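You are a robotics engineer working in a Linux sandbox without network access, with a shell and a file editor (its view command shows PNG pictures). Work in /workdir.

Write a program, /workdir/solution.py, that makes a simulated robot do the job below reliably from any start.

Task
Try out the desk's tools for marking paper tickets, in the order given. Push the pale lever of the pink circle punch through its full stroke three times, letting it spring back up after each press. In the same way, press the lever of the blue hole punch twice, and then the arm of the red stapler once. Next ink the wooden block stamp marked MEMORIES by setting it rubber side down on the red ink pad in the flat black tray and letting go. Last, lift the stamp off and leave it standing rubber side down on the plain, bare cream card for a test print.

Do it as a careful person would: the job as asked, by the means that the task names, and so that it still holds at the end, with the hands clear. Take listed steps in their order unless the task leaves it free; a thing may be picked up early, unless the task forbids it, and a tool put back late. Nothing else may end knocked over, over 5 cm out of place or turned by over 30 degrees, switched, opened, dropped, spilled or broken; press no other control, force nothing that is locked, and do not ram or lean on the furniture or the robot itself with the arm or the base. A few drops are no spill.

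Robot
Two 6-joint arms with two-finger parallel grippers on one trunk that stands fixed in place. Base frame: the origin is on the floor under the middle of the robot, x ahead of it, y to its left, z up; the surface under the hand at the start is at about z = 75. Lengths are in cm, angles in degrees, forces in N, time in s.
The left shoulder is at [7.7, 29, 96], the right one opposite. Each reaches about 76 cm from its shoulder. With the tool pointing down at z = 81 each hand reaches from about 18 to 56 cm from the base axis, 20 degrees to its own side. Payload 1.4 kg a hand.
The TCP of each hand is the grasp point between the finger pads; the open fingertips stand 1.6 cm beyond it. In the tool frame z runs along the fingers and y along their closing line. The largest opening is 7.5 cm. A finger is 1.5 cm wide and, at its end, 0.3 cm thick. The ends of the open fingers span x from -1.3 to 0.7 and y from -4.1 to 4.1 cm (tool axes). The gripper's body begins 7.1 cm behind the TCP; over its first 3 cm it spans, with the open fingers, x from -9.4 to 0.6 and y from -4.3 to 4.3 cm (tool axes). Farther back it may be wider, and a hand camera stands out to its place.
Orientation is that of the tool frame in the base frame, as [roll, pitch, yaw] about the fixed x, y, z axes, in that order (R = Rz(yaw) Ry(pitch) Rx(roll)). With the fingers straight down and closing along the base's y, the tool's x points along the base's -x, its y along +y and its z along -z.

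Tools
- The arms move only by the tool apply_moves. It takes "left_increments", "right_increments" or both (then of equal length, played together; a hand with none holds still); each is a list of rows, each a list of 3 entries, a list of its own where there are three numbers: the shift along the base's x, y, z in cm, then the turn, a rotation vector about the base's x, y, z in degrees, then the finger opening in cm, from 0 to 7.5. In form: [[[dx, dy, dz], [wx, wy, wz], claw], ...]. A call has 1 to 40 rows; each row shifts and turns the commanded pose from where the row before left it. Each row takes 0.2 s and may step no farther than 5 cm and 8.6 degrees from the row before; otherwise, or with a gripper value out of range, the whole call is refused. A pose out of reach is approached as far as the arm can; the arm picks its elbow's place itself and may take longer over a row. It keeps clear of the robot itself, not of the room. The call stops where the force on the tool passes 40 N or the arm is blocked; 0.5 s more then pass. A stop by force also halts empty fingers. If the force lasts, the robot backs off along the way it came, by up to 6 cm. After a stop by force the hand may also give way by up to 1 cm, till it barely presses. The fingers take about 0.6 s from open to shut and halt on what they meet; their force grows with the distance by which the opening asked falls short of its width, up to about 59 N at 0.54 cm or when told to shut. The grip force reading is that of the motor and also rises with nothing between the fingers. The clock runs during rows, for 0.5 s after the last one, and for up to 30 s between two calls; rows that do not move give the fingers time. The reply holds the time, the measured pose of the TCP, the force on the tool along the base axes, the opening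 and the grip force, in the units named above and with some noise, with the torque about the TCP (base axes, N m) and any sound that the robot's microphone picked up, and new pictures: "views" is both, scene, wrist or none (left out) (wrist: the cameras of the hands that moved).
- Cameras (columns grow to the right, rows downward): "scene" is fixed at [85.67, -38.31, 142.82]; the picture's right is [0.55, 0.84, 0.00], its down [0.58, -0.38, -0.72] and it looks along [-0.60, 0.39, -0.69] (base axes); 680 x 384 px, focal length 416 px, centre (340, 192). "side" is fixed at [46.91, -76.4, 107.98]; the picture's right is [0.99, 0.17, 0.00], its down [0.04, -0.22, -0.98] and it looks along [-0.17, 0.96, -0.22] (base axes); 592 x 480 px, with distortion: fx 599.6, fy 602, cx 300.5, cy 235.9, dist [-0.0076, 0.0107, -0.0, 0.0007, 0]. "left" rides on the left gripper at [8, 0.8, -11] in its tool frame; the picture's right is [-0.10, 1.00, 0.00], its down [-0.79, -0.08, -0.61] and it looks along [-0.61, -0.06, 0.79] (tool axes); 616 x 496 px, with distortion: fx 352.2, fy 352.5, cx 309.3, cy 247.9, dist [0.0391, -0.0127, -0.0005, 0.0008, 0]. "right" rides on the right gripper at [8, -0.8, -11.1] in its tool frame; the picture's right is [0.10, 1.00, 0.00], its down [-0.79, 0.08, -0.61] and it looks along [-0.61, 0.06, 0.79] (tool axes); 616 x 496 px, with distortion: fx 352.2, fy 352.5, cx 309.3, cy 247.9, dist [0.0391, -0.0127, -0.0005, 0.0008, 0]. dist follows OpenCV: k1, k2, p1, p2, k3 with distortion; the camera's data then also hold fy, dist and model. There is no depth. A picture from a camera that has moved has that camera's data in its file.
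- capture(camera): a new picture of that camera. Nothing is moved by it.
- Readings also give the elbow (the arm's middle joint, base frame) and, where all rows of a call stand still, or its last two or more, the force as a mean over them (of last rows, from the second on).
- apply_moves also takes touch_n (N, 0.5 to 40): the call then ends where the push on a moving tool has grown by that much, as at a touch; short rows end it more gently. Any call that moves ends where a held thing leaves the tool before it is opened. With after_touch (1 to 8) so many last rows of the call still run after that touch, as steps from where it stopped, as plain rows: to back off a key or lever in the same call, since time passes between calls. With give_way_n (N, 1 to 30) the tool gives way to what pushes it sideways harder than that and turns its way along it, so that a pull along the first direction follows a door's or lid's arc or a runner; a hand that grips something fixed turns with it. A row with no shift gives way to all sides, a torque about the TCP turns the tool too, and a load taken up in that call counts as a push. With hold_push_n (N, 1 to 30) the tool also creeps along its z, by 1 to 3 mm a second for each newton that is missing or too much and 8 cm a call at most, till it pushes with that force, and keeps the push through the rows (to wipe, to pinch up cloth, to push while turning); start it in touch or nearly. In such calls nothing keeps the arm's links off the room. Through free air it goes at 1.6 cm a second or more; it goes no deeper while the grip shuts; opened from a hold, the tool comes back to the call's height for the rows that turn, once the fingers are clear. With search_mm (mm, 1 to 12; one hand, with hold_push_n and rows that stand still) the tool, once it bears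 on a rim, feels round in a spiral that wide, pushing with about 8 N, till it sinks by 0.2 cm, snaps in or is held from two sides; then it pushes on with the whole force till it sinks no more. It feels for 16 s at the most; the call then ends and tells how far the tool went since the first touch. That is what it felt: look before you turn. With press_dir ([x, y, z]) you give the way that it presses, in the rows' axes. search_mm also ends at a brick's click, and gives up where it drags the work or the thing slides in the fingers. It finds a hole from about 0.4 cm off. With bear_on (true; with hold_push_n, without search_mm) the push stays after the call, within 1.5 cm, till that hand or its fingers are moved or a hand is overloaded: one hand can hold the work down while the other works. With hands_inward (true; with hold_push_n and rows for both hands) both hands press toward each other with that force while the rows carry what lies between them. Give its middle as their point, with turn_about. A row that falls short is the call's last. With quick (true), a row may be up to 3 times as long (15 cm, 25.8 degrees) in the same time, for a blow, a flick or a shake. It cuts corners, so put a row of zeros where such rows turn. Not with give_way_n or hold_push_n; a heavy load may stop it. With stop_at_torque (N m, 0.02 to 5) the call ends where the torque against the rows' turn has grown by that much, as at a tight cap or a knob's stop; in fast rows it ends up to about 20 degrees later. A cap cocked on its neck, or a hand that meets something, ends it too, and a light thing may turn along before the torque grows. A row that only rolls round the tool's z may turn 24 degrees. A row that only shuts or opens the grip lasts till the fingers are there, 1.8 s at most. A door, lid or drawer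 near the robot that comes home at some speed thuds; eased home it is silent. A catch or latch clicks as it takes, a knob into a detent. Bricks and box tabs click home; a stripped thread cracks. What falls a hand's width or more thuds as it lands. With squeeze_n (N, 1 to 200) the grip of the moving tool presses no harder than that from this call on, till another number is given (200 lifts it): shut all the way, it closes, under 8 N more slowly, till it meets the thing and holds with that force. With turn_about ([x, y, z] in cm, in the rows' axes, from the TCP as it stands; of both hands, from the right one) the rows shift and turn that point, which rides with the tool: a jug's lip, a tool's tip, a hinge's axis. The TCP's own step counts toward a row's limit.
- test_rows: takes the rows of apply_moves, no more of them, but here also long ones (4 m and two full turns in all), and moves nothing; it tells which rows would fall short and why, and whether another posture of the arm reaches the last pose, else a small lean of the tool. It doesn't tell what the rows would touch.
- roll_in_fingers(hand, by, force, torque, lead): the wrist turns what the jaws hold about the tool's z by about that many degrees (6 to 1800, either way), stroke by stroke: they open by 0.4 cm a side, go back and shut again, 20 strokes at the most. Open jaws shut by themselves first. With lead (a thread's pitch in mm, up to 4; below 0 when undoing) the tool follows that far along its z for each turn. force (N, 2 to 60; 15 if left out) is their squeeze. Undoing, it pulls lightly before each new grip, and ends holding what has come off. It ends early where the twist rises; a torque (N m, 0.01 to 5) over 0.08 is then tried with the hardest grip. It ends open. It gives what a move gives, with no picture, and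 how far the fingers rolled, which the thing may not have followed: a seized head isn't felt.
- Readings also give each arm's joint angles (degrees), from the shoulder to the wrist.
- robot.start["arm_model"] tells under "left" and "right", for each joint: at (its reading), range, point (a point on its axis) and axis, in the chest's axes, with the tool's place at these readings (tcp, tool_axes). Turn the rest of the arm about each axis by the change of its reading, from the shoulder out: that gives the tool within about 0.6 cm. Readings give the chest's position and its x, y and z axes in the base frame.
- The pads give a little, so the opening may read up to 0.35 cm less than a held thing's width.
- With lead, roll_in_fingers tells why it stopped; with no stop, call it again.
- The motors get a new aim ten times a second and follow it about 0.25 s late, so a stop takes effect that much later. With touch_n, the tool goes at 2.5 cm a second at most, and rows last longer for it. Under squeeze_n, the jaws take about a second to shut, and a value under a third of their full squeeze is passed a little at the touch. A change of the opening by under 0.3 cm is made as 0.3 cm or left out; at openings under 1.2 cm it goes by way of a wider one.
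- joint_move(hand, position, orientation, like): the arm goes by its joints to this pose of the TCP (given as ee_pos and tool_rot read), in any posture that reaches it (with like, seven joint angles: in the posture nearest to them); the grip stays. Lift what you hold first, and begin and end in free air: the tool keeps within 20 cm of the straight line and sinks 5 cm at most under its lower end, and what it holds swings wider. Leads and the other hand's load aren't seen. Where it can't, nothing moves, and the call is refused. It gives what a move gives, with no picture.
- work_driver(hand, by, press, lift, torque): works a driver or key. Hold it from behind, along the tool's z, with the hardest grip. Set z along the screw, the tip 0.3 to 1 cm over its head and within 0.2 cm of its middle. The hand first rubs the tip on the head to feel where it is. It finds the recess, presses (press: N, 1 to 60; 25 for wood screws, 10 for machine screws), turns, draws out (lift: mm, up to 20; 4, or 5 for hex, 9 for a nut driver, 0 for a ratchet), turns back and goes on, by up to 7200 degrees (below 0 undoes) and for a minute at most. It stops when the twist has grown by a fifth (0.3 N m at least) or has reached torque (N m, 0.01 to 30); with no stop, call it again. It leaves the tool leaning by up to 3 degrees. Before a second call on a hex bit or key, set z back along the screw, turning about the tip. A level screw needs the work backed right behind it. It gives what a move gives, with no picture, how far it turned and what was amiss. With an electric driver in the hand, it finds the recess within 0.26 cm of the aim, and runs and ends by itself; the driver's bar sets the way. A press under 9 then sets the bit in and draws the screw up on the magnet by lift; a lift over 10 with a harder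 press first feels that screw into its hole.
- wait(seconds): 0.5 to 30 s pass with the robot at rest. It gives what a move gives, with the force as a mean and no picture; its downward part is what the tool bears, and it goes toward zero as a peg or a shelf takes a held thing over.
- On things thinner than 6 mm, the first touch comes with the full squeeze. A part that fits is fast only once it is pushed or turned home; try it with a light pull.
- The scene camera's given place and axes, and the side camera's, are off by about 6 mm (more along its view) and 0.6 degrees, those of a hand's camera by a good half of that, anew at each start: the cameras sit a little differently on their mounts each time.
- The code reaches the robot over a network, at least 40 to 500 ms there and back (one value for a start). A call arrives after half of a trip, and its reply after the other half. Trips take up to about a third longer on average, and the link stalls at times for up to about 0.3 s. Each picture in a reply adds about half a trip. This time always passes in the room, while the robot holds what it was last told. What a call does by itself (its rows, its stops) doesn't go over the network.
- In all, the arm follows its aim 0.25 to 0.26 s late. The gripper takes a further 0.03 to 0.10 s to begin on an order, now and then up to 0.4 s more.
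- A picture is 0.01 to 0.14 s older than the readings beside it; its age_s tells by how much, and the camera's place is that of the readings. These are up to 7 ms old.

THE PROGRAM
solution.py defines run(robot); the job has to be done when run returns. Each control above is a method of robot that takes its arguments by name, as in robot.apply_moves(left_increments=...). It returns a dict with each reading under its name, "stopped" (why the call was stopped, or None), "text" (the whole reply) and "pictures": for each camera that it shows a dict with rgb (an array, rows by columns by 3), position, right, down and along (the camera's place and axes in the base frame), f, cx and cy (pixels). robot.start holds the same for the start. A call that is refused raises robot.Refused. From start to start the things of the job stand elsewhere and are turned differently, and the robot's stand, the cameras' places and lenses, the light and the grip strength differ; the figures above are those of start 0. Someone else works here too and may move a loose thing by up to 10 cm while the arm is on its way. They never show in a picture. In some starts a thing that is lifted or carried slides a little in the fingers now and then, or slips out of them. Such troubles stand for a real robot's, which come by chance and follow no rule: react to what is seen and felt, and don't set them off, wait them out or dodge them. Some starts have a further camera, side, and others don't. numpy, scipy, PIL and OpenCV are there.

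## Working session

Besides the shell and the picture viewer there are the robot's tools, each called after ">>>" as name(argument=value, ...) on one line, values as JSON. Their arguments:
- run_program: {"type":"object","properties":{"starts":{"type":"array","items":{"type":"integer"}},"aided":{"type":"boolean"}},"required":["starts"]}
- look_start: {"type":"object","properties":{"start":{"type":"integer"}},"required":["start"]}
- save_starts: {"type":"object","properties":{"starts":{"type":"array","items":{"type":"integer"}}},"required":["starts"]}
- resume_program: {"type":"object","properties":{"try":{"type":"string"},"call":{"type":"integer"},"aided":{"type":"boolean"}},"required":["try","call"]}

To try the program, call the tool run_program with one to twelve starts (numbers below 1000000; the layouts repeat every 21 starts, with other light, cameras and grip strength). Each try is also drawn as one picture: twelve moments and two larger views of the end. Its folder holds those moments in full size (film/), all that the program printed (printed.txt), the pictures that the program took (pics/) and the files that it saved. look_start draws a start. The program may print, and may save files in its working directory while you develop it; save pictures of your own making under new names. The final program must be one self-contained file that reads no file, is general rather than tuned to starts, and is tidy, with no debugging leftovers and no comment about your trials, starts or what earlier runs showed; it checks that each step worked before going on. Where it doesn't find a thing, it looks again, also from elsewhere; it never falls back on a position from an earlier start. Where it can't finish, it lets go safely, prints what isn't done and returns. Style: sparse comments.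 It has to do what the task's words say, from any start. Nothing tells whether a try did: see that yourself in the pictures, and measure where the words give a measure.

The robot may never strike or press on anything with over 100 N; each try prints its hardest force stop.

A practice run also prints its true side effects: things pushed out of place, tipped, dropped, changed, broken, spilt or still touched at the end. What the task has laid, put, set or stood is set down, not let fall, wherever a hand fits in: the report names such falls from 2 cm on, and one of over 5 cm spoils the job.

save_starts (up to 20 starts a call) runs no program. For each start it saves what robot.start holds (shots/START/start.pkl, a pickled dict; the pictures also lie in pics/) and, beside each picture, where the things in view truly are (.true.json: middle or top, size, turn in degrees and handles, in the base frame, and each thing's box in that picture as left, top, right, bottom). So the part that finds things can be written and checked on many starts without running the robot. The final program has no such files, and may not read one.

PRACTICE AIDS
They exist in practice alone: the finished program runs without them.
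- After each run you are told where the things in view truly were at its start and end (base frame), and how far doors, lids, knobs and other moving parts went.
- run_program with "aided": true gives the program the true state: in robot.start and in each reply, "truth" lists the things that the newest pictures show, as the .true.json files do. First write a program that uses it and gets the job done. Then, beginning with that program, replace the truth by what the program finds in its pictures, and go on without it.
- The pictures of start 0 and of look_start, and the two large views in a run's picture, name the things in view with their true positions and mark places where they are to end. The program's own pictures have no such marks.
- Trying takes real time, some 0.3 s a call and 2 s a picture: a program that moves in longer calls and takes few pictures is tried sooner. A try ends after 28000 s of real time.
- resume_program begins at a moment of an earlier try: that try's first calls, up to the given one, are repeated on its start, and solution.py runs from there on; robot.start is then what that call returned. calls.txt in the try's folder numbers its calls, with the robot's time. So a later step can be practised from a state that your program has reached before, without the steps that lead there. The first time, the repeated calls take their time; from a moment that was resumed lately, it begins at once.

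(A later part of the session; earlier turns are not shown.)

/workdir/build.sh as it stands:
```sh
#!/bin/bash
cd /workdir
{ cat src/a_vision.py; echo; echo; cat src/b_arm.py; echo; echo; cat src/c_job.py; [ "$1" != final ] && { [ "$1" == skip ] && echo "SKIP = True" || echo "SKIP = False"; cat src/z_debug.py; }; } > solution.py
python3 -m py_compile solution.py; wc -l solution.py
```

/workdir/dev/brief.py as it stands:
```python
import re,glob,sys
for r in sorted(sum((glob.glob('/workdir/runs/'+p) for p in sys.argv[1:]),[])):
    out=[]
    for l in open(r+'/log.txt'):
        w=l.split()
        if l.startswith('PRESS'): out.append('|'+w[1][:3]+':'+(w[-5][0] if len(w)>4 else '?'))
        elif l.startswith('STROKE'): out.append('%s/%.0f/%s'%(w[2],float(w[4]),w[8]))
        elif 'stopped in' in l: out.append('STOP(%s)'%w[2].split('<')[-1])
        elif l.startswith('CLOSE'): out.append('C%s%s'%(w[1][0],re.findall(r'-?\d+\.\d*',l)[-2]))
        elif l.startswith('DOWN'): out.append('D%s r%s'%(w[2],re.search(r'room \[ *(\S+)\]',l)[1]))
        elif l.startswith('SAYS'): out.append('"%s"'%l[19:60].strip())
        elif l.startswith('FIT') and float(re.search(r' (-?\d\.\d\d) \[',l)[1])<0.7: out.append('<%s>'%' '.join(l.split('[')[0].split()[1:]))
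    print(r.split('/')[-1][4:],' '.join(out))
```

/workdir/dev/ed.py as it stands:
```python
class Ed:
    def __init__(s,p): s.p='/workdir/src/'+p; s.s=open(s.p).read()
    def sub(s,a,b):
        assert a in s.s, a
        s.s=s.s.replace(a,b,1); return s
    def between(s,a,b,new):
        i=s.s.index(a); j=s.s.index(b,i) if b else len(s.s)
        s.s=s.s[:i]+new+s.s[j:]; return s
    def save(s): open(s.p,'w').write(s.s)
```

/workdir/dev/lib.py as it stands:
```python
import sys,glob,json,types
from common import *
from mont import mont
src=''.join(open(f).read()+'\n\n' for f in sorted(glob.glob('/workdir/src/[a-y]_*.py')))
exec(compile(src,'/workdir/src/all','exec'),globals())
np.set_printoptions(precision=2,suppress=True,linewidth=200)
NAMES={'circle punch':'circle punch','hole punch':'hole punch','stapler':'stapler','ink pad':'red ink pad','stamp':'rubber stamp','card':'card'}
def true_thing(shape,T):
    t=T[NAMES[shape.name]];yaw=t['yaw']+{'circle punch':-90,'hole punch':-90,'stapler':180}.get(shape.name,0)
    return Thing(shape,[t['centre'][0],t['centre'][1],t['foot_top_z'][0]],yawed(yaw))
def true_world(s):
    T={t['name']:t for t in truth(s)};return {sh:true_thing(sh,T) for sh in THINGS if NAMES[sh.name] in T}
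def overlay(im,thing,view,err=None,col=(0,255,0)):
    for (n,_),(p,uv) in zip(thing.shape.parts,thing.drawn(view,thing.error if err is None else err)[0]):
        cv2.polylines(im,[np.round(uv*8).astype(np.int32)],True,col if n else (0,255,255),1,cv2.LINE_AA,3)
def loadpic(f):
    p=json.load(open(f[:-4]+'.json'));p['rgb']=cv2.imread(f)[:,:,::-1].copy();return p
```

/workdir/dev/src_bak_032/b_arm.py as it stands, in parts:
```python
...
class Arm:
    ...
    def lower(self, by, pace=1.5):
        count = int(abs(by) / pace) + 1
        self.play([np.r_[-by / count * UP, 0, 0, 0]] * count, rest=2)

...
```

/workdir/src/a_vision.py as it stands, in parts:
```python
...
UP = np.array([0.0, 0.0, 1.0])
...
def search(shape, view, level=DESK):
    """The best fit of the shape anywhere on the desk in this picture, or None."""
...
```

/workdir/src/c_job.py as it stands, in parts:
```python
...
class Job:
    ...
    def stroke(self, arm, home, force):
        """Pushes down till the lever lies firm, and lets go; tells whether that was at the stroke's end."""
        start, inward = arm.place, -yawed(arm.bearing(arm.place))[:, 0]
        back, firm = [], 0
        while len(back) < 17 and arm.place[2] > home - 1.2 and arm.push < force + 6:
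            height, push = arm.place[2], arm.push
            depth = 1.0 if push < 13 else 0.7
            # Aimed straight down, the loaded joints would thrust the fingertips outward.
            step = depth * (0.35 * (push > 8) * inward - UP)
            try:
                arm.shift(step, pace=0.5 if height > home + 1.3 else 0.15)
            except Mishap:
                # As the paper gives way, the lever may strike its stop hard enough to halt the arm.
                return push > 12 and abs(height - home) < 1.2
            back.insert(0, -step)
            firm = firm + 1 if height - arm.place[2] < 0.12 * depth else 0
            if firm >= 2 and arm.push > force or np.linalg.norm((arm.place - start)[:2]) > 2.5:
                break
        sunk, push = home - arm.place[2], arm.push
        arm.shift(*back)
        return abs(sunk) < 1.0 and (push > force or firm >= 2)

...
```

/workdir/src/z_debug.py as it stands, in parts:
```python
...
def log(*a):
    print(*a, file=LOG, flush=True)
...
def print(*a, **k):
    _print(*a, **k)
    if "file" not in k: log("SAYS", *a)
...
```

>>> resume_program(try="034_start70020", call=1)

```text
start 70020: the program ran to its end; ended at 245 s after 127 calls; force stops 0; side effects: none; picture: runs/035_start70020/film.png
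truly, at the start (base frame, cm): punch lever middle [49.5, 0.0, 80.8], turned to -14.0 degrees (shut -14.0, open 0.0); hole punch lever middle [48.0, -17.0, 80.8], turned to -0.0 degrees (shut 0.0, open 16.0); stapler arm middle [47.0, 14.8, 79.1], turned to -0.0 degrees (shut 0.0, open 9.0); rubber stamp middle [30.4, 39.0, 76.2], turned -56.0 degrees; red ink pad middle [49.5, 43.0, 75.8], turned -89.0 degrees; card middle [62.9, -6.1, 75.0], turned 83.0 degrees; stapler middle [47.0, 15.0, 76.6], turned -90.0 degrees; hole punch middle [49.0, -17.0, 76.9], turned -90.0 degrees; punch ram middle [49.0, 0.0, 78.8], slid to 1.22 (shut -0.1, open 1.4); circle punch middle [47.9, 0.0, 77.5], turned -90.0 degrees; card strip middle [46.2, -2.0, 76.2], turned -90.0 degrees; card strip middle [63.0, -31.5, 75.0], turned -93.0 degrees; self-adhesive button middle [67.1, 32.5, 75.4], turned -70.0 degrees; short piece of twine middle [69.1, 33.7, 75.3]
truly, at the end (base frame, cm): punch lever middle [49.7, -0.1, 80.8], turned to -14.0 degrees (shut -14.0, open 0.0); hole punch lever middle [48.0, -17.0, 80.8], turned to -0.0 degrees (shut 0.0, open 16.0); stapler arm middle [47.0, 14.8, 79.1], turned to -0.0 degrees (shut 0.0, open 9.0); rubber stamp middle [30.4, 39.0, 76.2], turned -56.0 degrees; red ink pad middle [49.5, 43.0, 75.8], turned -89.0 degrees; card middle [62.9, -6.1, 75.0], turned 83.0 degrees; hole punch middle [49.1, -17.0, 76.9], turned -90.0 degrees
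truly, parts that move: punch lever turns from -14 (shut) to 0 (open) degrees: -14 at the start, -14 to 0 on the way, -14 at the end; hole punch lever turns from 0 (shut) to 16 (open) degrees: -0 at the start, -0 to 16 on the way, -0 at the end; stapler arm turns from 0 (shut) to 9 (open) degrees: -0 at the start, -0 to 9 on the way, -0 at the end; punch ram slides from -1 (shut) to 14 (open) mm: 12.2 at the start, -0 to 12.2 on the way, 12.2 at the end
```

```bash
cd /workdir/dev; sed -i 's/arm.lower(h-0.4-arm.place\[2\])/arm.shift((arm.place[2]+0.4-h)*UP)/' replay.py; cat > strokes.py <<'E'
import glob,re,numpy as np,sys
for d in sorted(glob.glob('../runs/'+sys.argv[1])):
    seq=[]
    for l in open(d+'/log.txt'):
        if l.startswith('PRESS'): name=l.split()[1][:3]
        m=re.search(r'<stroke (\w) \d+ \[(.*?)\] p \[(.*?)\] F \[(.*?)\]',l)
        if m:
            dz=float(m.group(2).split()[2]); p=np.array(m.group(3).split(','),float); F=np.array(m.group(4).split(','),float)
            if dz<0 and 'stopp' not in l.lower(): seq.append(np.r_[p,F,dz,'thud' in l])
            else:
                s=np.array(seq); seq=[]
                u=s[0,:2]-np.array([7.7,29 if m.group(1)=='l' else -29]); r=np.linalg.norm(u); u/=r
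                ld=s[s[:,5]>6]
                if len(sys.argv)>2: print(d[-5:],name,'r%.0f'%r,'drift %.2f'%((s[-1,:2]-ld[0,:2])@u),' '.join('%.0f/%.0f%s'%(x[3:5]@u,x[5],'T'*int(x[7])) for x in ld),'STOP'*(dz<0))
                else: print(d[-5:]*(name=='cir' and '|' not in globals().get('last','')),'',end=''); print(name,'r%.0f d%.1f %.0f/%.0f%s;'%(r,(s[-1,:2]-ld[0,:2])@u,s[-2:,3:5].mean(0)@u,s[-1,5],' STOP'*(dz<0)),end=''); last='|'
    last=''
    if len(sys.argv)<3: print()
E
python3 strokes.py '035_*' v; python3 brief.py '035_*'
```

```text
70020 cir r47 drift -0.05 -0/6 -1/9 2/12 -1/15 -2/17 -0/19T -3/20 -4/23 -5/25 
70020 cir r48 drift -0.10 0/6T 2/10 1/13 -1/16 -1/18 -2/20 -3/22 -4/25 
70020 cir r48 drift -0.09 -1/7T 3/11 1/13 -0/16 -2/18 -3/20 -4/23 -5/25 
70020 hol r39 drift -0.47 -1/8 -4/10 -2/12 1/16T -1/19 -1/22 
70020 hol r39 drift -0.51 -2/7 -1/10 -0/11 1/15T -0/17 -0/21 -2/24 
70020 sta r40 drift -0.00 -2/8T 3/14 0/16 
start70020 |cir:l 0.12/25/3 0.06/25/7 0.11/25/7 |hol:r 0.10/22/2 0.17/24/3 |sta:l 0.16/16/2
```

```bash
cd /workdir/dev; python3 - <<'E'
from ed import Ed
Ed('c_job.py').sub("step = depth * (0.35 * (push > 8) * inward - UP)","step = depth * (0.025 * push * inward - UP)").save()
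E
cd ..; ./build.sh; cd dev; OMP_NUM_THREADS=1 python3 mock.py 2 9 2>&1 | tail
```

```text
1466 solution.py
Trying again: the circle punch did not go through its stroke.
Trying again: the circle punch did not go through its stroke.
Trying again: the circle punch did not go through its stroke.
Trying again: the circle punch did not go through its stroke.
Trying again: the circle punch did not go through its stroke.
Trying again: the circle punch did not go through its stroke.
Trying again: the circle punch did not go through its stroke.
Trying again: the circle punch did not go through its stroke.
Stopped: the circle punch did not go through its stroke. Not done: three strokes of the circle punch, two strokes of the hole punch, one stroke of the stapler, inking the stamp, standing the stamp on the card.
```

>>> run_program(starts=[70020,70024,70025,70026,70027,70030,70032,70033])

```text
start 70020: the program ran to its end; ended at 401 s after 224 calls; force stops 1, the hardest at 40 N; side effects: none; picture: runs/036_start70020/film.png
truly, at the start (base frame, cm): punch lever middle [49.5, 0.0, 80.8], turned to -14.0 degrees (shut -14.0, open 0.0); hole punch lever middle [48.0, -17.0, 80.8], turned to -0.0 degrees (shut 0.0, open 16.0); stapler arm middle [47.0, 14.8, 79.1], turned to -0.0 degrees (shut 0.0, open 9.0); rubber stamp middle [30.4, 39.0, 76.2], turned -56.0 degrees; red ink pad middle [49.5, 43.0, 75.8], turned -89.0 degrees; card middle [62.9, -6.1, 75.0], turned 83.0 degrees; stapler middle [47.0, 15.0, 76.6], turned -90.0 degrees; hole punch middle [49.0, -17.0, 76.9], turned -90.0 degrees; punch ram middle [49.0, 0.0, 78.8], slid to 1.22 (shut -0.1, open 1.4); circle punch middle [47.9, 0.0, 77.5], turned -90.0 degrees; card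 strip middle [46.2, -2.0, 76.2], turned -90.0 degrees; card strip middle [63.0, -31.5, 75.0], turned -93.0 degrees; self-adhesive button middle [67.1, 32.5, 75.4], turned -70.0 degrees; short piece of twine middle [69.1, 33.7, 75.3]
truly, at the end (base frame, cm): punch lever middle [49.6, -0.1, 80.8], turned to -14.0 degrees (shut -14.0, open 0.0); hole punch lever middle [48.0, -17.0, 80.8], turned to -0.0 degrees (shut 0.0, open 16.0); stapler arm middle [47.0, 14.8, 79.1], turned to -0.0 degrees (shut 0.0, open 9.0); rubber stamp middle [63.3, -5.9, 76.3], turned -110.0 degrees; red ink pad middle [49.6, 43.0, 75.8], turned -89.0 degrees; card middle [63.2, -5.8, 75.0], turned 83.0 degrees; hole punch middle [49.1, -17.0, 76.9], turned -90.0 degrees; stapler middle [47.0, 15.0, 76.6], turned -90.0 degrees
truly, parts that move: punch lever turns from -14 (shut) to 0 (open) degrees: -14 at the start, -14 to 0 on the way, -14 at the end; hole punch lever turns from 0 (shut) to 16 (open) degrees: -0 at the start, -0 to 16 on the way, -0 at the end; stapler arm turns from 0 (shut) to 9 (open) degrees: -0 at the start, -0 to 9 on the way, -0 at the end; punch ram slides from -1 (shut) to 14 (open) mm: 12.2 at the start, -0 to 12.2 on the way, 12.2 at the end

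start 70024: the program ran to its end; ended at 332 s after 193 calls; force stops 1, the hardest at 40 N; side effects: none; picture: runs/036_start70024/film.png
truly, at the start (base frame, cm): punch lever middle [44.5, 0.0, 80.8], turned to -14.0 degrees (shut -14.0, open 0.0); hole punch lever middle [43.0, -17.0, 80.8], turned to -0.0 degrees (shut 0.0, open 16.0); stapler arm middle [42.0, 14.9, 79.1], turned to -0.0 degrees (shut 0.0, open 9.0); rubber stamp middle [25.3, 31.9, 76.2], turned 156.0 degrees; red ink pad middle [47.4, 30.0, 75.8], turned -143.0 degrees; card middle [59.4, 1.3, 75.0], turned -54.0 degrees; stapler middle [42.0, 15.0, 76.6], turned -90.0 degrees; punch ram middle [44.0, 0.0, 78.8], slid to 1.22 (shut -0.1, open 1.4); card strip middle [41.2, -2.0, 76.2], turned -90.0 degrees; circle punch middle [42.9, 0.0, 77.5], turned -90.0 degrees; hole punch middle [44.0, -17.0, 76.9], turned -90.0 degrees; card strip middle [58.0, -31.5, 75.0], turned -93.0 degrees
truly, at the end (base frame, cm): punch lever middle [44.6, 0.0, 80.8], turned to -14.0 degrees (shut -14.0, open 0.0); hole punch lever middle [43.0, -17.0, 80.8], turned to -0.0 degrees (shut 0.0, open 16.0); stapler arm middle [42.0, 14.8, 79.1], turned to -0.0 degrees (shut 0.0, open 9.0); rubber stamp middle [59.8, 0.9, 76.3], turned 117.0 degrees; red ink pad middle [47.5, 29.9, 75.8], turned -143.0 degrees; card middle [59.7, 1.1, 75.0], turned -55.0 degrees; hole punch middle [44.1, -17.0, 76.9], turned -90.0 degrees; stapler middle [42.0, 15.0, 76.6], turned -90.0 degrees; card strip middle [58.0, -31.5, 75.0], turned -93.0 degrees; black paper offcut middle [56.6, 63.6, 75.0], its own corners [[52.5, 64.2, 75.0], [55.8, 60.1, 75.0], [60.4, 62.5, 75.0], [57.6, 67.7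, 75.0]], 100% lying open; film strip paper middle [59.3, 58.9, 75.0], its own corners [[56.6, 59.8, 75.0], [57.7, 56.6, 75.0], [62.0, 58.1, 75.0], [61.0, 61.3, 75.0]], 100% lying open; paper camera middle [59.3, 61.2, 75.2], its own corners [[57.5, 63.4, 75.2], [56.4, 60.8, 75.2], [61.1, 58.9, 75.2], [62.2, 61.5, 75.3]], 100% lying open
truly, parts that move: punch lever turns from -14 (shut) to 0 (open) degrees: -14 at the start, -14 to 0 on the way, -14 at the end; hole punch lever turns from 0 (shut) to 16 (open) degrees: -0 at the start, -0 to 16 on the way, -0 at the end; stapler arm turns from 0 (shut) to 9 (open) degrees: -0 at the start, -0 to 9 on the way, -0 at the end; punch ram slides from -1 (shut) to 14 (open) mm: 12.2 at the start, -0 to 12.2 on the way, 12.2 at the end

start 70025: the program ran to its end; ended at 338 s after 187 calls; force stops 0; side effects: none; picture: runs/036_start70025/film.png
truly, at the start (base frame, cm): punch lever middle [39.5, -5.0, 80.8], turned to -14.0 degrees (shut -14.0, open 0.0); hole punch lever middle [38.0, -22.0, 80.8], turned to -0.0 degrees (shut 0.0, open 16.0); stapler arm middle [37.0, 9.9, 79.1], turned to -0.0 degrees (shut 0.0, open 9.0); rubber stamp middle [22.9, 19.2, 76.2], turned 146.0 degrees; red ink pad middle [39.6, 32.4, 75.8], turned -70.0 degrees; card middle [57.9, -2.1, 75.0], turned 168.0 degrees; punch ram middle [39.0, -5.0, 78.8], slid to 1.22 (shut -0.1, open 1.4); card strip middle [36.2, -7.0, 76.2], turned -90.0 degrees; circle punch middle [37.8, -5.0, 77.5], turned -90.0 degrees; hole punch middle [39.0, -22.0, 76.9], turned -90.0 degrees; stapler middle [37.0, 10.0, 76.6], turned -90.0 degrees; self-adhesive button middle [57.1, 27.5, 75.4], turned -70.0 degrees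; short piece of twine middle [59.1, 28.7, 75.3]; heart sticker middle [60.3, 25.0, 75.2], turned -90.0 degrees; self-adhesive button middle [62.0, -8.5, 75.3], turned -90.0 degrees; self-adhesive button middle [61.5, -18.5, 75.3], turned -40.0 degrees
truly, at the end (base frame, cm): punch lever middle [39.6, -5.0, 80.8], turned to -14.0 degrees (shut -14.0, open 0.0); hole punch lever middle [38.0, -22.0, 80.8], turned to -0.0 degrees (shut 0.0, open 16.0); stapler arm middle [37.0, 9.8, 79.1], turned to -0.0 degrees (shut 0.0, open 9.0); rubber stamp middle [58.3, -2.1, 76.3], turned 160.0 degrees; red ink pad middle [39.6, 32.4, 75.8], turned -70.0 degrees; card middle [58.1, -2.2, 75.0], turned 168.0 degrees; hole punch middle [39.1, -22.0, 76.9], turned -90.0 degrees; card strip middle [53.0, -36.5, 75.0], turned -93.0 degrees; black paper offcut middle [51.6, 58.6, 75.0], its own corners [[47.5, 59.2, 75.0], [50.8, 55.1, 75.0], [55.4, 57.5, 75.0], [52.6, 62.7, 75.0]], 100% lying open; film strip paper middle [54.3, 54.0, 75.0], its own corners [[51.6, 54.8, 75.0], [52.7, 51.6, 75.0], [57.0, 53.1, 75.0], [56.0, 56.3, 75.0]], 100% lying open; paper camera middle [54.3, 56.2, 75.2], its own corners [[52.5, 58.4, 75.2], [51.4, 55.8, 75.2], [56.1, 53.9, 75.2], [57.2, 56.5, 75.3]], 100% lying open; seat ticket middle [54.2, 61.1, 75.2], its own corners [[53.0, 63.3, 75.2], [53.6, 58.6, 75.2], [55.2, 58.9, 75.2], [55.1, 63.6, 75.2]], 100% lying open; white tape roll middle [54.5, 61.8, 75.7], turned -90.0 degrees; starry paper card middle [53.8, 62.6, 75.1], its own corners [[51.7, 66.1, 75.1], [51.3, 58.6, 75.1], [56.0, 59.1, 75.2], [56.2, 66.6, 75.2]], 100% lying open; paper ticket middle [54.5, 61.9, 75.2], its own corners [[52.6, 62.7, 75.2], [54.6, 59.7, 75.2], [56.4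, 61.0, 75.3], [54.4, 64.0, 75.2]], 100% lying open; round paper tag middle [57.7, 57.9, 75.3], its own corners [[55.8, 59.8, 75.2], [55.8, 55.8, 75.3], [59.7, 56.0, 75.4], [59.7, 60.1, 75.3]], 100% lying open
truly, parts that move: punch lever turns from -14 (shut) to 0 (open) degrees: -14 at the start, -14 to 0 on the way, -14 at the end; hole punch lever turns from 0 (shut) to 16 (open) degrees: -0 at the start, -0 to 16 on the way, -0 at the end; stapler arm turns from 0 (shut) to 9 (open) degrees: -0 at the start, -0 to 9 on the way, -0 at the end; punch ram slides from -1 (shut) to 14 (open) mm: 12.2 at the start, -0 to 12.2 on the way, 12.2 at the end

start 70026: the program ran to its end; ended at 329 s after 193 calls; force stops 1, the hardest at 40 N; side effects: none; picture: runs/036_start70026/film.png
truly, at the start (base frame, cm): punch lever middle [39.5, 0.0, 80.8], turned to -14.0 degrees (shut -14.0, open 0.0); hole punch lever middle [38.0, -17.0, 80.8], turned to -0.0 degrees (shut 0.0, open 16.0); stapler arm middle [37.0, 14.9, 79.1], turned to -0.0 degrees (shut 0.0, open 9.0); rubber stamp middle [31.1, 15.0, 76.2], turned -98.0 degrees; red ink pad middle [33.8, 36.0, 75.8], turned -162.0 degrees; card middle [54.5, -16.4, 75.0], turned -111.0 degrees; stapler middle [37.0, 15.0, 76.6], turned -90.0 degrees; punch ram middle [39.0, 0.0, 78.8], slid to 1.22 (shut -0.1, open 1.4); circle punch middle [37.9, 0.0, 77.5], turned -90.0 degrees; card strip middle [36.2, -2.0, 76.2], turned -90.0 degrees; card strip middle [53.0, -31.5, 75.0], turned -93.0 degrees; hole punch middle [39.0, -17.0, 76.9], turned -90.0 degrees; self-adhesive button middle [57.1, 32.5, 75.4], turned -70.0 degrees; ticket booth sticker middle [63.3, 16.9, 75.6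], turned -90.0 degrees; long piece of twine middle [62.8, 22.0, 75.5]; heart sticker middle [60.3, 30.0, 75.2], turned -90.0 degrees
truly, at the end (base frame, cm): punch lever middle [39.6, 0.0, 80.8], turned to -14.0 degrees (shut -14.0, open 0.0); hole punch lever middle [38.0, -17.0, 80.8], turned to -0.0 degrees (shut 0.0, open 16.0); stapler arm middle [37.0, 14.8, 79.1], turned to -0.0 degrees (shut 0.0, open 9.0); rubber stamp middle [54.7, -16.0, 76.3], turned -118.0 degrees; red ink pad middle [33.9, 36.0, 75.8], turned -162.0 degrees; card middle [54.7, -16.6, 75.0], turned -110.0 degrees; hole punch middle [39.1, -17.0, 76.9], turned -90.0 degrees; card strip middle [53.0, -31.5, 75.0], turned -93.0 degrees; stapler middle [37.0, 15.0, 76.6], turned -90.0 degrees; black paper offcut middle [51.6, 63.6, 75.0], its own corners [[47.5, 64.3, 75.0], [50.8, 60.1, 75.0], [55.4, 62.5, 75.0], [52.6, 67.7, 75.0]], 100% lying open; film strip paper middle [54.3, 59.0, 75.0], its own corners [[51.6, 59.8, 75.0], [52.7, 56.6, 75.0], [57.0, 58.1, 75.0], [56.0, 61.4, 75.0]], 100% lying open; paper camera middle [54.3, 61.2, 75.2], its own corners [[52.5, 63.4, 75.2], [51.4, 60.8, 75.2], [56.1, 59.0, 75.2], [57.2, 61.5, 75.3]], 100% lying open; self-adhesive button middle [57.1, 32.5, 75.4], turned -70.0 degrees; short piece of twine middle [59.1, 33.7, 75.3]; white tape roll middle [54.4, 66.8, 75.7], turned -90.0 degrees; starry paper card middle [53.8, 67.6, 75.1], its own corners [[51.7, 71.1, 75.1], [51.2, 63.6, 75.1], [56.0, 64.1, 75.2], [56.2, 71.6, 75.2]], 100% lying open
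truly, parts that move: punch lever turns from -14 (shut) to 0 (open) degrees: -14 at the start, -14 to 0 on the way, -14 at the end; hole punch lever turns from 0 (shut) to 16 (open) degrees: -0 at the start, -0 to 16 on the way, -0 at the end; stapler arm turns from 0 (shut) to 9 (open) degrees: -0 at the start, -0 to 9 on the way, -0 at the end; punch ram slides from -1 (shut) to 14 (open) mm: 12.2 at the start, -0 to 12.2 on the way, 12.2 at the end

start 70027: the program ran to its end; ended at 380 s after 200 calls; force stops 0; side effects: none; picture: runs/036_start70027/film.png
truly, at the start (base frame, cm): punch lever middle [44.5, 0.0, 80.8], turned to -14.0 degrees (shut -14.0, open 0.0); hole punch lever middle [43.0, -17.0, 80.8], turned to -0.0 degrees (shut 0.0, open 16.0); stapler arm middle [42.0, 14.9, 79.1], turned to -0.0 degrees (shut 0.0, open 9.0); rubber stamp middle [24.4, 23.1, 76.2], turned -60.0 degrees; red ink pad middle [43.4, 35.0, 75.8], turned -86.0 degrees; card middle [61.0, 4.9, 75.0], turned -49.0 degrees; stapler middle [42.0, 15.0, 76.6], turned -90.0 degrees; hole punch middle [44.0, -17.0, 76.9], turned -90.0 degrees; self-adhesive button middle [62.1, 32.5, 75.4], turned -70.0 degrees; short piece of twine middle [64.1, 33.7, 75.3]; card strip middle [58.0, -31.5, 75.0], turned -93.0 degrees; punch ram middle [44.0, 0.0, 78.8], slid to 1.22 (shut -0.1, open 1.4); heart sticker middle [65.3, 30.0, 75.2], turned -90.0 degrees; circle punch middle [42.9, 0.0, 77.5], turned -90.0 degrees; card strip middle [41.2, -2.0, 76.2], turned -90.0 degrees; long piece of twine middle [67.8, 21.9, 75.5]
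truly, at the end (base frame, cm): punch lever middle [44.6, 0.0, 80.8], turned to -14.0 degrees (shut -14.0, open 0.0); hole punch lever middle [43.0, -17.0, 80.8], turned to -0.0 degrees (shut 0.0, open 16.0); stapler arm middle [42.0, 14.8, 79.1], turned to -0.0 degrees (shut 0.0, open 9.0); rubber stamp middle [61.3, 4.6, 76.3], turned 138.0 degrees; red ink pad middle [43.4, 34.9, 75.8], turned -86.0 degrees; card middle [61.4, 5.0, 75.0], turned -49.0 degrees; hole punch middle [44.1, -17.0, 76.9], turned -90.0 degrees; stapler middle [42.0, 15.0, 76.6], turned -90.0 degrees; card strip middle [58.0, -31.5, 75.0], turned -93.0 degrees
truly, parts that move: punch lever turns from -14 (shut) to 0 (open) degrees: -14 at the start, -14 to 0 on the way, -14 at the end; hole punch lever turns from 0 (shut) to 16 (open) degrees: -0 at the start, -0 to 16 on the way, -0 at the end; stapler arm turns from 0 (shut) to 9 (open) degrees: -0 at the start, -0 to 9 on the way, -0 at the end; punch ram slides from -1 (shut) to 14 (open) mm: 12.2 at the start, -0 to 12.2 on the way, 12.2 at the end
Trying again: the stamp is not where it was.

start 70030: the program ran to its end; ended at 343 s after 199 calls; force stops 0; side effects: none; picture: runs/036_start70030/film.png
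truly, at the start (base frame, cm): punch lever middle [44.5, 0.0, 80.8], turned to -14.0 degrees (shut -14.0, open 0.0); hole punch lever middle [43.0, -17.0, 80.8], turned to -0.0 degrees (shut 0.0, open 16.0); stapler arm middle [42.0, 14.9, 79.1], turned to -0.0 degrees (shut 0.0, open 9.0); rubber stamp middle [29.8, 29.6, 76.2], turned 50.0 degrees; red ink pad middle [47.6, 31.4, 75.8], turned 12.0 degrees; card middle [60.0, 3.4, 75.0], turned -63.0 degrees; stapler middle [42.0, 15.0, 76.6], turned -90.0 degrees; hole punch middle [44.0, -17.0, 76.9], turned -90.0 degrees; punch ram middle [44.0, 0.0, 78.8], slid to 1.22 (shut -0.1, open 1.4); self-adhesive button middle [62.1, 32.5, 75.4], turned -70.0 degrees; circle punch middle [42.9, 0.0, 77.5], turned -90.0 degrees; card strip middle [58.0, -31.5, 75.0], turned -93.0 degrees; card strip middle [41.2, -2.0, 76.2], turned -90.0 degrees; short piece of twine middle [64.1, 33.7, 75.3]; heart sticker middle [65.3, 30.0, 75.2], turned -90.0 degrees; long piece of twine middle [67.8, 21.9, 75.5]
truly, at the end (base frame, cm): punch lever middle [44.6, -0.1, 80.8], turned to -14.0 degrees (shut -14.0, open 0.0); hole punch lever middle [43.0, -17.0, 80.8], turned to -0.0 degrees (shut 0.0, open 16.0); stapler arm middle [42.0, 14.8, 79.1], turned to -0.0 degrees (shut 0.0, open 9.0); rubber stamp middle [60.4, 3.4, 76.3], turned -64.0 degrees; red ink pad middle [47.6, 31.3, 75.8], turned 11.0 degrees; card middle [60.3, 3.2, 75.0], turned -64.0 degrees; hole punch middle [44.0, -17.0, 76.9], turned -90.0 degrees; stapler middle [42.0, 15.0, 76.6], turned -90.0 degrees; card strip middle [58.0, -31.5, 75.0], turned -93.0 degrees; black paper offcut middle [56.6, 63.6, 75.0], its own corners [[52.5, 64.2, 75.0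], [55.8, 60.1, 75.0], [60.4, 62.5, 75.0], [57.6, 67.7, 75.0]], 100% lying open; film strip paper middle [59.3, 58.9, 75.0], its own corners [[56.6, 59.8, 75.0], [57.7, 56.6, 75.0], [62.0, 58.1, 75.0], [61.0, 61.3, 75.0]], 100% lying open; paper camera middle [59.3, 61.2, 75.2], its own corners [[57.5, 63.4, 75.2], [56.4, 60.8, 75.2], [61.1, 58.9, 75.2], [62.2, 61.5, 75.3]], 100% lying open
truly, parts that move: punch lever turns from -14 (shut) to 0 (open) degrees: -14 at the start, -14 to 0 on the way, -14 at the end; hole punch lever turns from 0 (shut) to 16 (open) degrees: -0 at the start, -0 to 16 on the way, -0 at the end; stapler arm turns from 0 (shut) to 9 (open) degrees: -0 at the start, -0 to 9 on the way, -0 at the end; punch ram slides from -1 (shut) to 14 (open) mm: 12.2 at the start, -0 to 12.2 on the way, 12.2 at the end

start 70032: the program ran to its end; ended at 384 s after 193 calls; force stops 0; side effects: none; picture: runs/036_start70032/film.png
truly, at the start (base frame, cm): punch lever middle [44.5, -10.0, 80.8], turned to -14.0 degrees (shut -14.0, open 0.0); hole punch lever middle [43.0, -27.0, 80.8], turned to -0.0 degrees (shut 0.0, open 16.0); stapler arm middle [42.0, 4.9, 79.1], turned to -0.0 degrees (shut 0.0, open 9.0); rubber stamp middle [40.3, 30.8, 76.2], turned -157.0 degrees; red ink pad middle [43.1, 21.4, 75.8], turned 34.0 degrees; card middle [60.6, -12.2, 75.0], turned 94.0 degrees; punch ram middle [44.0, -10.0, 78.8], slid to 1.22 (shut -0.1, open 1.4); card strip middle [41.2, -12.0, 76.2], turned -90.0 degrees; circle punch middle [42.8, -10.0, 77.5], turned -90.0 degrees; stapler middle [42.0, 5.0, 76.6], turned -90.0 degrees; hole punch middle [44.0, -27.0, 76.9], turned -90.0 degrees; self-adhesive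 button middle [62.1, 22.5, 75.4], turned -70.0 degrees; short piece of twine middle [64.1, 23.7, 75.3]; heart sticker middle [65.3, 20.0, 75.2], turned -90.0 degrees; self-adhesive button middle [67.0, -13.5, 75.3], turned -90.0 degrees; self-adhesive button middle [67.5, -18.5, 75.3], turned -65.0 degrees
truly, at the end (base frame, cm): punch lever middle [44.6, -10.0, 80.8], turned to -14.0 degrees (shut -14.0, open 0.0); hole punch lever middle [43.0, -27.0, 80.8], turned to -0.0 degrees (shut 0.0, open 16.0); stapler arm middle [42.0, 4.8, 79.1], turned to -0.0 degrees (shut 0.0, open 9.0); rubber stamp middle [60.9, -12.6, 76.3], turned -108.0 degrees; red ink pad middle [43.1, 21.3, 75.8], turned 34.0 degrees; card middle [60.7, -12.2, 75.0], turned 94.0 degrees; hole punch middle [44.1, -27.0, 76.9], turned -90.0 degrees; black paper offcut middle [56.6, 53.6, 75.0], its own corners [[52.5, 54.2, 75.0], [55.8, 50.1, 75.0], [60.4, 52.5, 75.0], [57.6, 57.7, 75.0]], 100% lying open; card strip middle [58.0, -41.5, 75.0], turned -93.0 degrees; film strip paper middle [59.3, 48.9, 75.0], its own corners [[56.6, 49.8, 75.0], [57.7, 46.6, 75.0], [62.0, 48.1, 75.0], [61.0, 51.3, 75.0]], 100% lying open; paper camera middle [59.3, 51.2, 75.2], its own corners [[57.5, 53.4, 75.2], [56.4, 50.8, 75.2], [61.1, 48.9, 75.2], [62.2, 51.5, 75.3]], 100% lying open; card strip middle [41.2, -12.0, 76.2], turned -90.0 degrees; starry paper card middle [58.8, 57.6, 75.1], its own corners [[56.7, 61.1, 75.1], [56.3, 53.6, 75.1], [61.0, 54.1, 75.2], [61.2, 61.6, 75.2]], 100% lying open; white tape roll middle [59.5, 56.8, 75.7], turned -90.0 degrees; paper ticket middle [59.5, 56.9, 75.2], its own corners [[57.6, 57.7, 75.2], [59.6, 54.7, 75.2], [61.4, 56.0, 75.3], [59.4, 59.0, 75.2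]], 100% lying open; punch ram middle [44.0, -10.0, 78.8], slid to 1.22 (shut -0.1, open 1.4)
truly, parts that move: punch lever turns from -14 (shut) to 0 (open) degrees: -14 at the start, -14 to 0 on the way, -14 at the end; hole punch lever turns from 0 (shut) to 16 (open) degrees: -0 at the start, -0 to 16 on the way, -0 at the end; stapler arm turns from 0 (shut) to 9 (open) degrees: -0 at the start, -0 to 9 on the way, -0 at the end; punch ram slides from -1 (shut) to 14 (open) mm: 12.2 at the start, -0 to 12.2 on the way, 12.2 at the end

start 70033: the program ran to its end; ended at 368 s after 188 calls; force stops 0; side effects: none; picture: runs/036_start70033/film.png
truly, at the start (base frame, cm): punch lever middle [44.5, -5.0, 80.8], turned to -14.0 degrees (shut -14.0, open 0.0); hole punch lever middle [43.0, -22.0, 80.8], turned to -0.0 degrees (shut 0.0, open 16.0); stapler arm middle [42.0, 9.9, 79.1], turned to -0.0 degrees (shut 0.0, open 9.0); rubber stamp middle [27.7, 20.3, 76.2], turned -122.0 degrees; red ink pad middle [41.4, 27.2, 75.8], turned 165.0 degrees; card middle [58.4, -4.9, 75.0], turned 153.0 degrees; stapler middle [42.0, 10.0, 76.6], turned -90.0 degrees; punch ram middle [44.0, -5.0, 78.8], slid to 1.22 (shut -0.1, open 1.4); hole punch middle [44.0, -22.0, 76.9], turned -90.0 degrees; circle punch middle [42.8, -5.0, 77.5], turned -90.0 degrees; card strip middle [41.2, -7.0, 76.2], turned -90.0 degrees; card strip middle [58.0, -36.5, 75.0], turned -93.0 degrees; self-adhesive button middle [62.1, 27.5, 75.4], turned -70.0 degrees; short piece of twine middle [64.1, 28.7, 75.3]
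truly, at the end (base frame, cm): punch lever middle [44.6, -5.0, 80.8], turned to -14.0 degrees (shut -14.0, open 0.0); hole punch lever middle [43.0, -22.0, 80.8], turned to -0.0 degrees (shut 0.0, open 16.0); stapler arm middle [42.0, 9.8, 79.1], turned to -0.0 degrees (shut 0.0, open 9.0); rubber stamp middle [59.4, -5.1, 76.3], turned 116.0 degrees; red ink pad middle [41.4, 27.2, 75.8], turned 165.0 degrees; card middle [58.5, -5.0, 75.0], turned 153.0 degrees; hole punch middle [44.0, -22.0, 76.9], turned -90.0 degrees; card strip middle [58.0, -36.5, 75.0], turned -93.0 degrees; black paper offcut middle [56.6, 58.6, 75.0], its own corners [[52.5, 59.2, 75.0], [55.8, 55.1, 75.0], [60.4, 57.5, 75.0], [57.6, 62.7, 75.0]], 100% lying open; film strip paper middle [59.3, 53.9, 75.0], its own corners [[56.6, 54.8, 75.0], [57.7, 51.6, 75.0], [62.0, 53.1, 75.0], [61.0, 56.3, 75.0]], 100% lying open; paper camera middle [59.3, 56.2, 75.2], its own corners [[57.5, 58.4, 75.2], [56.4, 55.8, 75.2], [61.1, 53.9, 75.2], [62.2, 56.5, 75.3]], 100% lying open
truly, parts that move: punch lever turns from -14 (shut) to 0 (open) degrees: -14 at the start, -14 to 0 on the way, -14 at the end; hole punch lever turns from 0 (shut) to 16 (open) degrees: -0 at the start, -0 to 16 on the way, -0 at the end; stapler arm turns from 0 (shut) to 9 (open) degrees: -0 at the start, -0 to 9 on the way, -0 at the end; punch ram slides from -1 (shut) to 14 (open) mm: 12.2 at the start, -0 to 12.2 on the way, 12.2 at the end
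```

```bash
cd /workdir/dev; python3 strokes.py '036_*'; python3 brief.py '036_*' | cut -c1-260; sed -n 44,58p mock.py | cut -c1-200; grep -v '^  #' ../runs/036_start70027/log.txt | grep -B3 -A4 'SAYS' | cut -c1-260; grep -m1 SURVEY ../runs/036_start70027/log.txt
```

```text
70020 cir r48 d-0.1 -0/17 STOP; cir r48 d-0.1 -4/25; cir r48 d-0.1 -3/25; hol r39 d-0.5 -1/24; hol r39 d-0.5 -0/21; sta r40 d0.0 2/15;
70024 cir r44 d-0.1 0/18 STOP; cir r44 d-0.1 -2/26; cir r45 d-0.1 -3/25; hol r35 d-0.5 -2/26; hol r35 d-0.4 -2/27; sta r35 d0.0 2/17;
70025 cir r37 d-0.1 -1/25; cir r37 d-0.1 -2/27; cir r37 d-0.1 -2/26; hol r28 d-0.6 -2/29; hol r28 d-0.7 -1/29; sta r33 d-0.0 1/18;
70026 cir r40 d-0.1 2/15 STOP; cir r40 d-0.1 -3/27; cir r40 d-0.1 -2/26; hol r30 d-0.6 -2/29; hol r30 d-0.5 -1/24; sta r31 d-0.0 1/21;
70027 cir r44 d-0.2 -2/26; cir r44 d-0.1 -2/25; cir r44 d-0.1 -2/25; hol r35 d-0.5 -1/25; hol r35 d-0.4 -2/27; sta r36 d-0.0 2/18;
70030 cir r44 d-0.1 -3/25; cir r44 d-0.1 -2/25; cir r44 d-0.1 -2/26; hol r35 d-0.6 -0/22; hol r35 d-0.4 -1/24; sta r36 d-0.0 1/17;
70032 cir r38 d-0.1 -1/24; cir r38 d-0.1 -1/25; cir r38 d-0.1 -2/26; hol r32 d-0.7 -1/24; hol r33 d-0.6 -1/25; sta r39 d0.0 2/16;
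70033 cir r41 d-0.2 -1/25; cir r41 d-0.1 -2/27; cir r41 d-0.1 -2/25; hol r33 d-0.5 -0/23; hol r33 d-0.5 -0/24; sta r37 d0.0 1/17;
start70020 |cir:l STOP(stroke) 0.05/25/7 0.02/25/7 |hol:r 0.14/24/3 0.12/21/2 |sta:l 0.08/16/2 Cl0.8 D-0.04 r8.07 Cl1.0 Cr1.0 D-0.64 r2.02
start70024 |cir:r STOP(stroke) 0.06/26/6 0.06/25/6 |hol:r 0.16/26/2 0.24/27/2 |sta:l 0.12/17/2 Cl2.9 D0.62 r6.21 <18 sight ink pad 0.64> Cl2.4 D0.01 r2.42
start70025 |cir:r 0.05/25/2 0.08/27/5 0.05/26/4 |hol:r 0.16/29/2 0.15/29/2 |sta:l 0.03/18/2 Cl2.6 D-0.08 r4.72 Cl2.0 D0.01 r2.79
start70026 |cir:r STOP(stroke) 0.08/27/6 0.03/26/5 |hol:r 0.37/29/0 0.15/24/2 |sta:l 0.39/21/2 Cl1.8 D0.02 r7.18 Cl2.3 D0.03 r0.94
start70027 |cir:r 0.16/26/3 0.21/25/6 0.17/25/6 |hol:r 0.24/25/2 0.24/27/2 |sta:l 0.24/18/2 <10 sight stamp FALLEN> "the stamp is not where it was." Cl3.2 D-0.13 r7.11 Cl1.4 D-0.13 r4.14
start70030 |cir:l 0.16/25/3 0.16/25/6 0.15/26/6 |hol:r 0.01/22/2 0.05/24/2 |sta:l 0.28/17/2 Cl2.4 <15 hold stamp 0.67> D0.10 r7.57 Cl1.9 D-0.28 r1.67
start70032 |cir:r 0.06/24/2 0.05/25/5 0.08/26/5 |hol:r -0.07/24/2 -0.05/25/2 |sta:l 0.02/16/2 Cl1.7 D0.06 r5.15 Cr1.1 D-0.05 r1.93
start70033 |cir:r 0.16/24/2 0.29/27/6 0.24/25/5 |hol:r 0.21/23/2 0.25/24/2 |sta:l 0.11/17/2 Cl2.4 D0.05 r5.88 <18 sight ink pad 0.60> Cl2.5 D-0.24 r1.37
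    def apply_moves(s,**k):
        (key,rows),=[(a,b) for a,b in k.items() if a.endswith('increments')];h=key[:-11];st=s.world[STAMP]
        assert 1<=len(rows)<=40
        for d,w,claw in rows:
            assert np.linalg.norm(d)<=5 and np.linalg.norm(w)<=8.6 and 0<=claw<=7.5,(d,w,claw)
            c=s.cmd[h];c[0]=c[0]+d;c[1]=turn(np.radians(w))@c[1];p,a=c[0].copy(),c[1];s.F[h]=0
            tip=p+1.6*a[:,2]
            for sh,(spot,stroke,force) in LEVERS.items():
                top=s.world[sh].at(spot)
                if np.linalg.norm((tip-top)[:2])<1.5 and tip[2]<top[2]:
                    over=top[2]-stroke-tip[2];s.F[h]=5*max(over,0)+5;p[2]+=max(over,0)
                    if over>1 and s.down is not sh: s.down=sh;s.strokes[sh]+=1
                elif s.down is sh and s.w[h]<1: s.down=None
            if h in s.hold and len(s.hold)==1:
                st.axes=a@s.hold[h][1].T;st.place=p-st.axes@s.hold[h][0];under=s.level(st.place)-st.at(STAMP.points)[:,2].min()
GRIP 0.1s left [0.57 0.   2.07] head -1 tilt 55 w3 direct 0.61 handing inf
FIT 10 sight stamp FALLEN[1 0 0] 0.14 [69.1  14.85 78.  ] yaw -80 pitch 57 err [-2.02  0.22] -0.72
   off [ 0.   0.  -0.5] [-1.93 -0.96  0.01] change None
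SAYS Trying again: the stamp is not where it was.
AHEAD 2.4s
SURVEY 3.9s circle punch [42.8  -0.25 75.  ] -177 0.95; hole punch [ 43.93 -17.15  75.  ] -177 0.94; stapler [41.91 14.75 75.  ] 86 0.95; ink pad [43.31 34.72 75.  ] 95 0.81; card [60.89  4.75 75.  ] 131 0.94; stamp [24.72 23.97 75.  ] 121 0.81;
GRIP 0.1s left [0.   0.   2.25] head -59 tilt 0 w3 direct 0.00 handing inf
FIT 11 sight stamp 0.92 [24.73 21.92 75.  ] yaw -65 pitch -0 err [-0.64 -0.5 ] 0.34
SURVEY 3.1s circle punch [43.16 -0.29 75.  ] 180 0.82; hole punch [ 44.29 -17.19  75.  ] 180 0.88; stapler [42.27 14.71 75.  ] 90 0.88; ink pad [43.67 34.68 75.  ] 95 0.81; stamp [70.18 16.37 78.  ] 72 0.79; card [61.25  4.71 75.  ] 131 0.94;
```

```bash
cd /workdir/dev; python3 - <<'E'
s=open('mock.py').read()
s=s.replace("if np.linalg.norm((tip-top)[:2])<1.5 and tip[2]<top[2]:","if np.linalg.norm((tip-top)[:2])<(5 if s.down is sh else 1.5) and tip[2]<top[2]:\n                    if s.down is sh: p[:2]+=(top-tip)[:2]")
open('mock.py','w').write(s)
E
OMP_NUM_THREADS=1 python3 mock.py 2 9 6:move 3:slip1t12 2>&1 | cut -c1-150; cd ..; ./build.sh final; cp solution.py dev/final_037.py
python3 - <<'E'
import ast,re
src=open('/workdir/solution.py').read()
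t=ast.parse(src)
print('max line',max(map(len,src.splitlines())))
names=[n.name for n in ast.walk(t) if isinstance(n,(ast.FunctionDef,ast.ClassDef))]+[x.id for n in t.body if isinstance(n,ast.Assign) for tg in n.targets for x in ast.walk(tg) if isinstance(x,ast.Name)]
print('unused',[n for n in set(names) if len(re.findall(r'\b'+n+r'\b',src))<2])
print('files',re.findall(r'open\(|pickle|imwrite|truth',src))
E
grep -n '^\s*#' solution.py | cut -c1-140; grep -n 'print(' solution.py; sed -n '/def stroke/,/# Planning/p;/def check_hold/,/def pick/p;/def set_down/,/def let_go/p' solution.py
```

```text
2 calls 172 strokes [3, 2, 1] lifts 3 off card [ 0.2 -0.1  0. ] up 1.00 held [] 
9 calls 156 strokes [3, 2, 1] lifts 2 off card [-0.5 -0.   0. ] up 1.00 held [] 
6:move calls 184 strokes [3, 2, 1] lifts 3 off card [0.3 0.5 0. ] up 1.00 held [] ['rest [49.4 42.7] drop 0.2 up [0 0 1]', 'rest [62.5 -5.8] drop 0.4 
Trying again: the stamp has been moved.
3:slip1t12 calls 195 strokes [3, 2, 1] lifts 4 off card [1. 0. 0.] up 1.00 held [] ['rest [41.  19.8] drop 8.6 up [ 0  0 -1]', 'rest [38.  39.9] drop 
Trying again: the stamp slipped out of the fingers.
Trying again: the stamp needs a new grip.

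1387 solution.py
max line 120
unused []
files ['truth']
24:# Geometry
79:# Models
99:# The levers' free ends lie toward +x.
137:# Cuts through a finger in tool axes: z, how far it reaches toward -x, and its thickness.
151:# Vision
418:# How far a pose may be off: turns about, and shifts along, the base's axes or those of the hand that grips.
535:# The arms
576:    # Kinematics
659:    # Readings
721:    # Moves
790:# The job
792:# Where each lever is pressed, how far it sinks there, and the force that brings it home.
804:# Where the other hand waits, in the stamp's frame, before it takes the stamp over.
907:    # Looking
994:        # The stamp alone shows little of the hand's tilt; seen end on, little of its own turn or range.
1002:        # A small misfit is the fixed camera's error, which all things share.
1029:    # Levers
1075:            # Aimed straight down, the loaded joints would thrust the fingertips outward.
1080:                # As the paper gives way, the lever may strike its stop hard enough to halt the arm.
1090:    # Planning for the stamp
1156:    # Moving the stamp
1175:            # From so low down, the stamp shows too little of its range.
1240:        # Both wrists sag, so the hands are nearer to each other by their readings than in truth.
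1334:        # The next grip may need the hand to lean another way.
1341:    # Putting it together
1318:    def make_print(self):
1352:                print(f"Also, {why}.")
1359:                print(f"Trying again: {why}.")
1377:            print(f"Stopped: {why}. Not done: {', '.join(step[0] for step in steps)}.")
1382:            print(f"The stamp could not be put down: {why}.")
    def stroke(self, arm, home, force):
        """Pushes down till the lever lies firm, and lets go; tells whether that was at the stroke's end."""
        start, inward = arm.place, -yawed(arm.bearing(arm.place))[:, 0]
        back, firm = [], 0
        while len(back) < 17 and arm.place[2] > home - 1.2 and arm.push < force + 6:
            height, push = arm.place[2], arm.push
            depth = 1.0 if push < 13 else 0.7
            # Aimed straight down, the loaded joints would thrust the fingertips outward.
            step = depth * (0.025 * push * inward - UP)
            try:
                arm.shift(step, pace=0.5 if height > home + 1.3 else 0.15)
            except Mishap:
                # As the paper gives way, the lever may strike its stop hard enough to halt the arm.
                return push > 12 and abs(height - home) < 1.2
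            back.insert(0, -step)
            firm = firm + 1 if height - arm.place[2] < 0.12 * depth else 0
            if firm >= 2 and arm.push > force or np.linalg.norm((arm.place - start)[:2]) > 2.5:
                break
        sunk, push = home - arm.place[2], arm.push
        arm.shift(*back)
        return abs(sunk) < 1.0 and (push > force or firm >= 2)

    # Planning for the stamp
    def check_hold(self, arm):
        """Looks at how the stamp sits in the fingers; tells how far it has slid."""
        view, before, held = arm.view(EXACT), arm.grip, arm.held
        fit = track(held, view, GRIPPED, arm.axes, reach=1.2)
        if view.elevation(held) < 12:
            # From so low down, the stamp shows too little of its range.
            ray = held.middle - view.place
            fit.place -= ray * (ray @ (fit.middle - held.middle)) / (ray @ ray)
        if fit.score > LIKELY:
            arm.grip = fit.own(*arm.pose)
        return np.linalg.norm(arm.grip[0] - before[0]) + 0.1 * angle_between(arm.grip[1], before[1])

    def pick(self, target):
    def set_down(self, arm, height):
        """Lowers the stamp till it bears, then takes the push off again."""
        start = arm.place[2]
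        for steps in range(1, 22):
            before = arm.place[2]
            arm.shift(-0.4 * UP)
            above, halted = arm.place[2] - height, before - arm.place[2] < 0.15
            if halted and (arm.push > 3.8 and above < 0.5 or arm.push > 6 and above < 1.5):
                arm.shift((0.4 * steps - 0.2 - (start - arm.place[2])) * UP)
                return
            if arm.push > 8 or above < -3:
                break
        raise Mishap("the stamp did not come to rest where it should")

    def let_go(self, arm, level):
```

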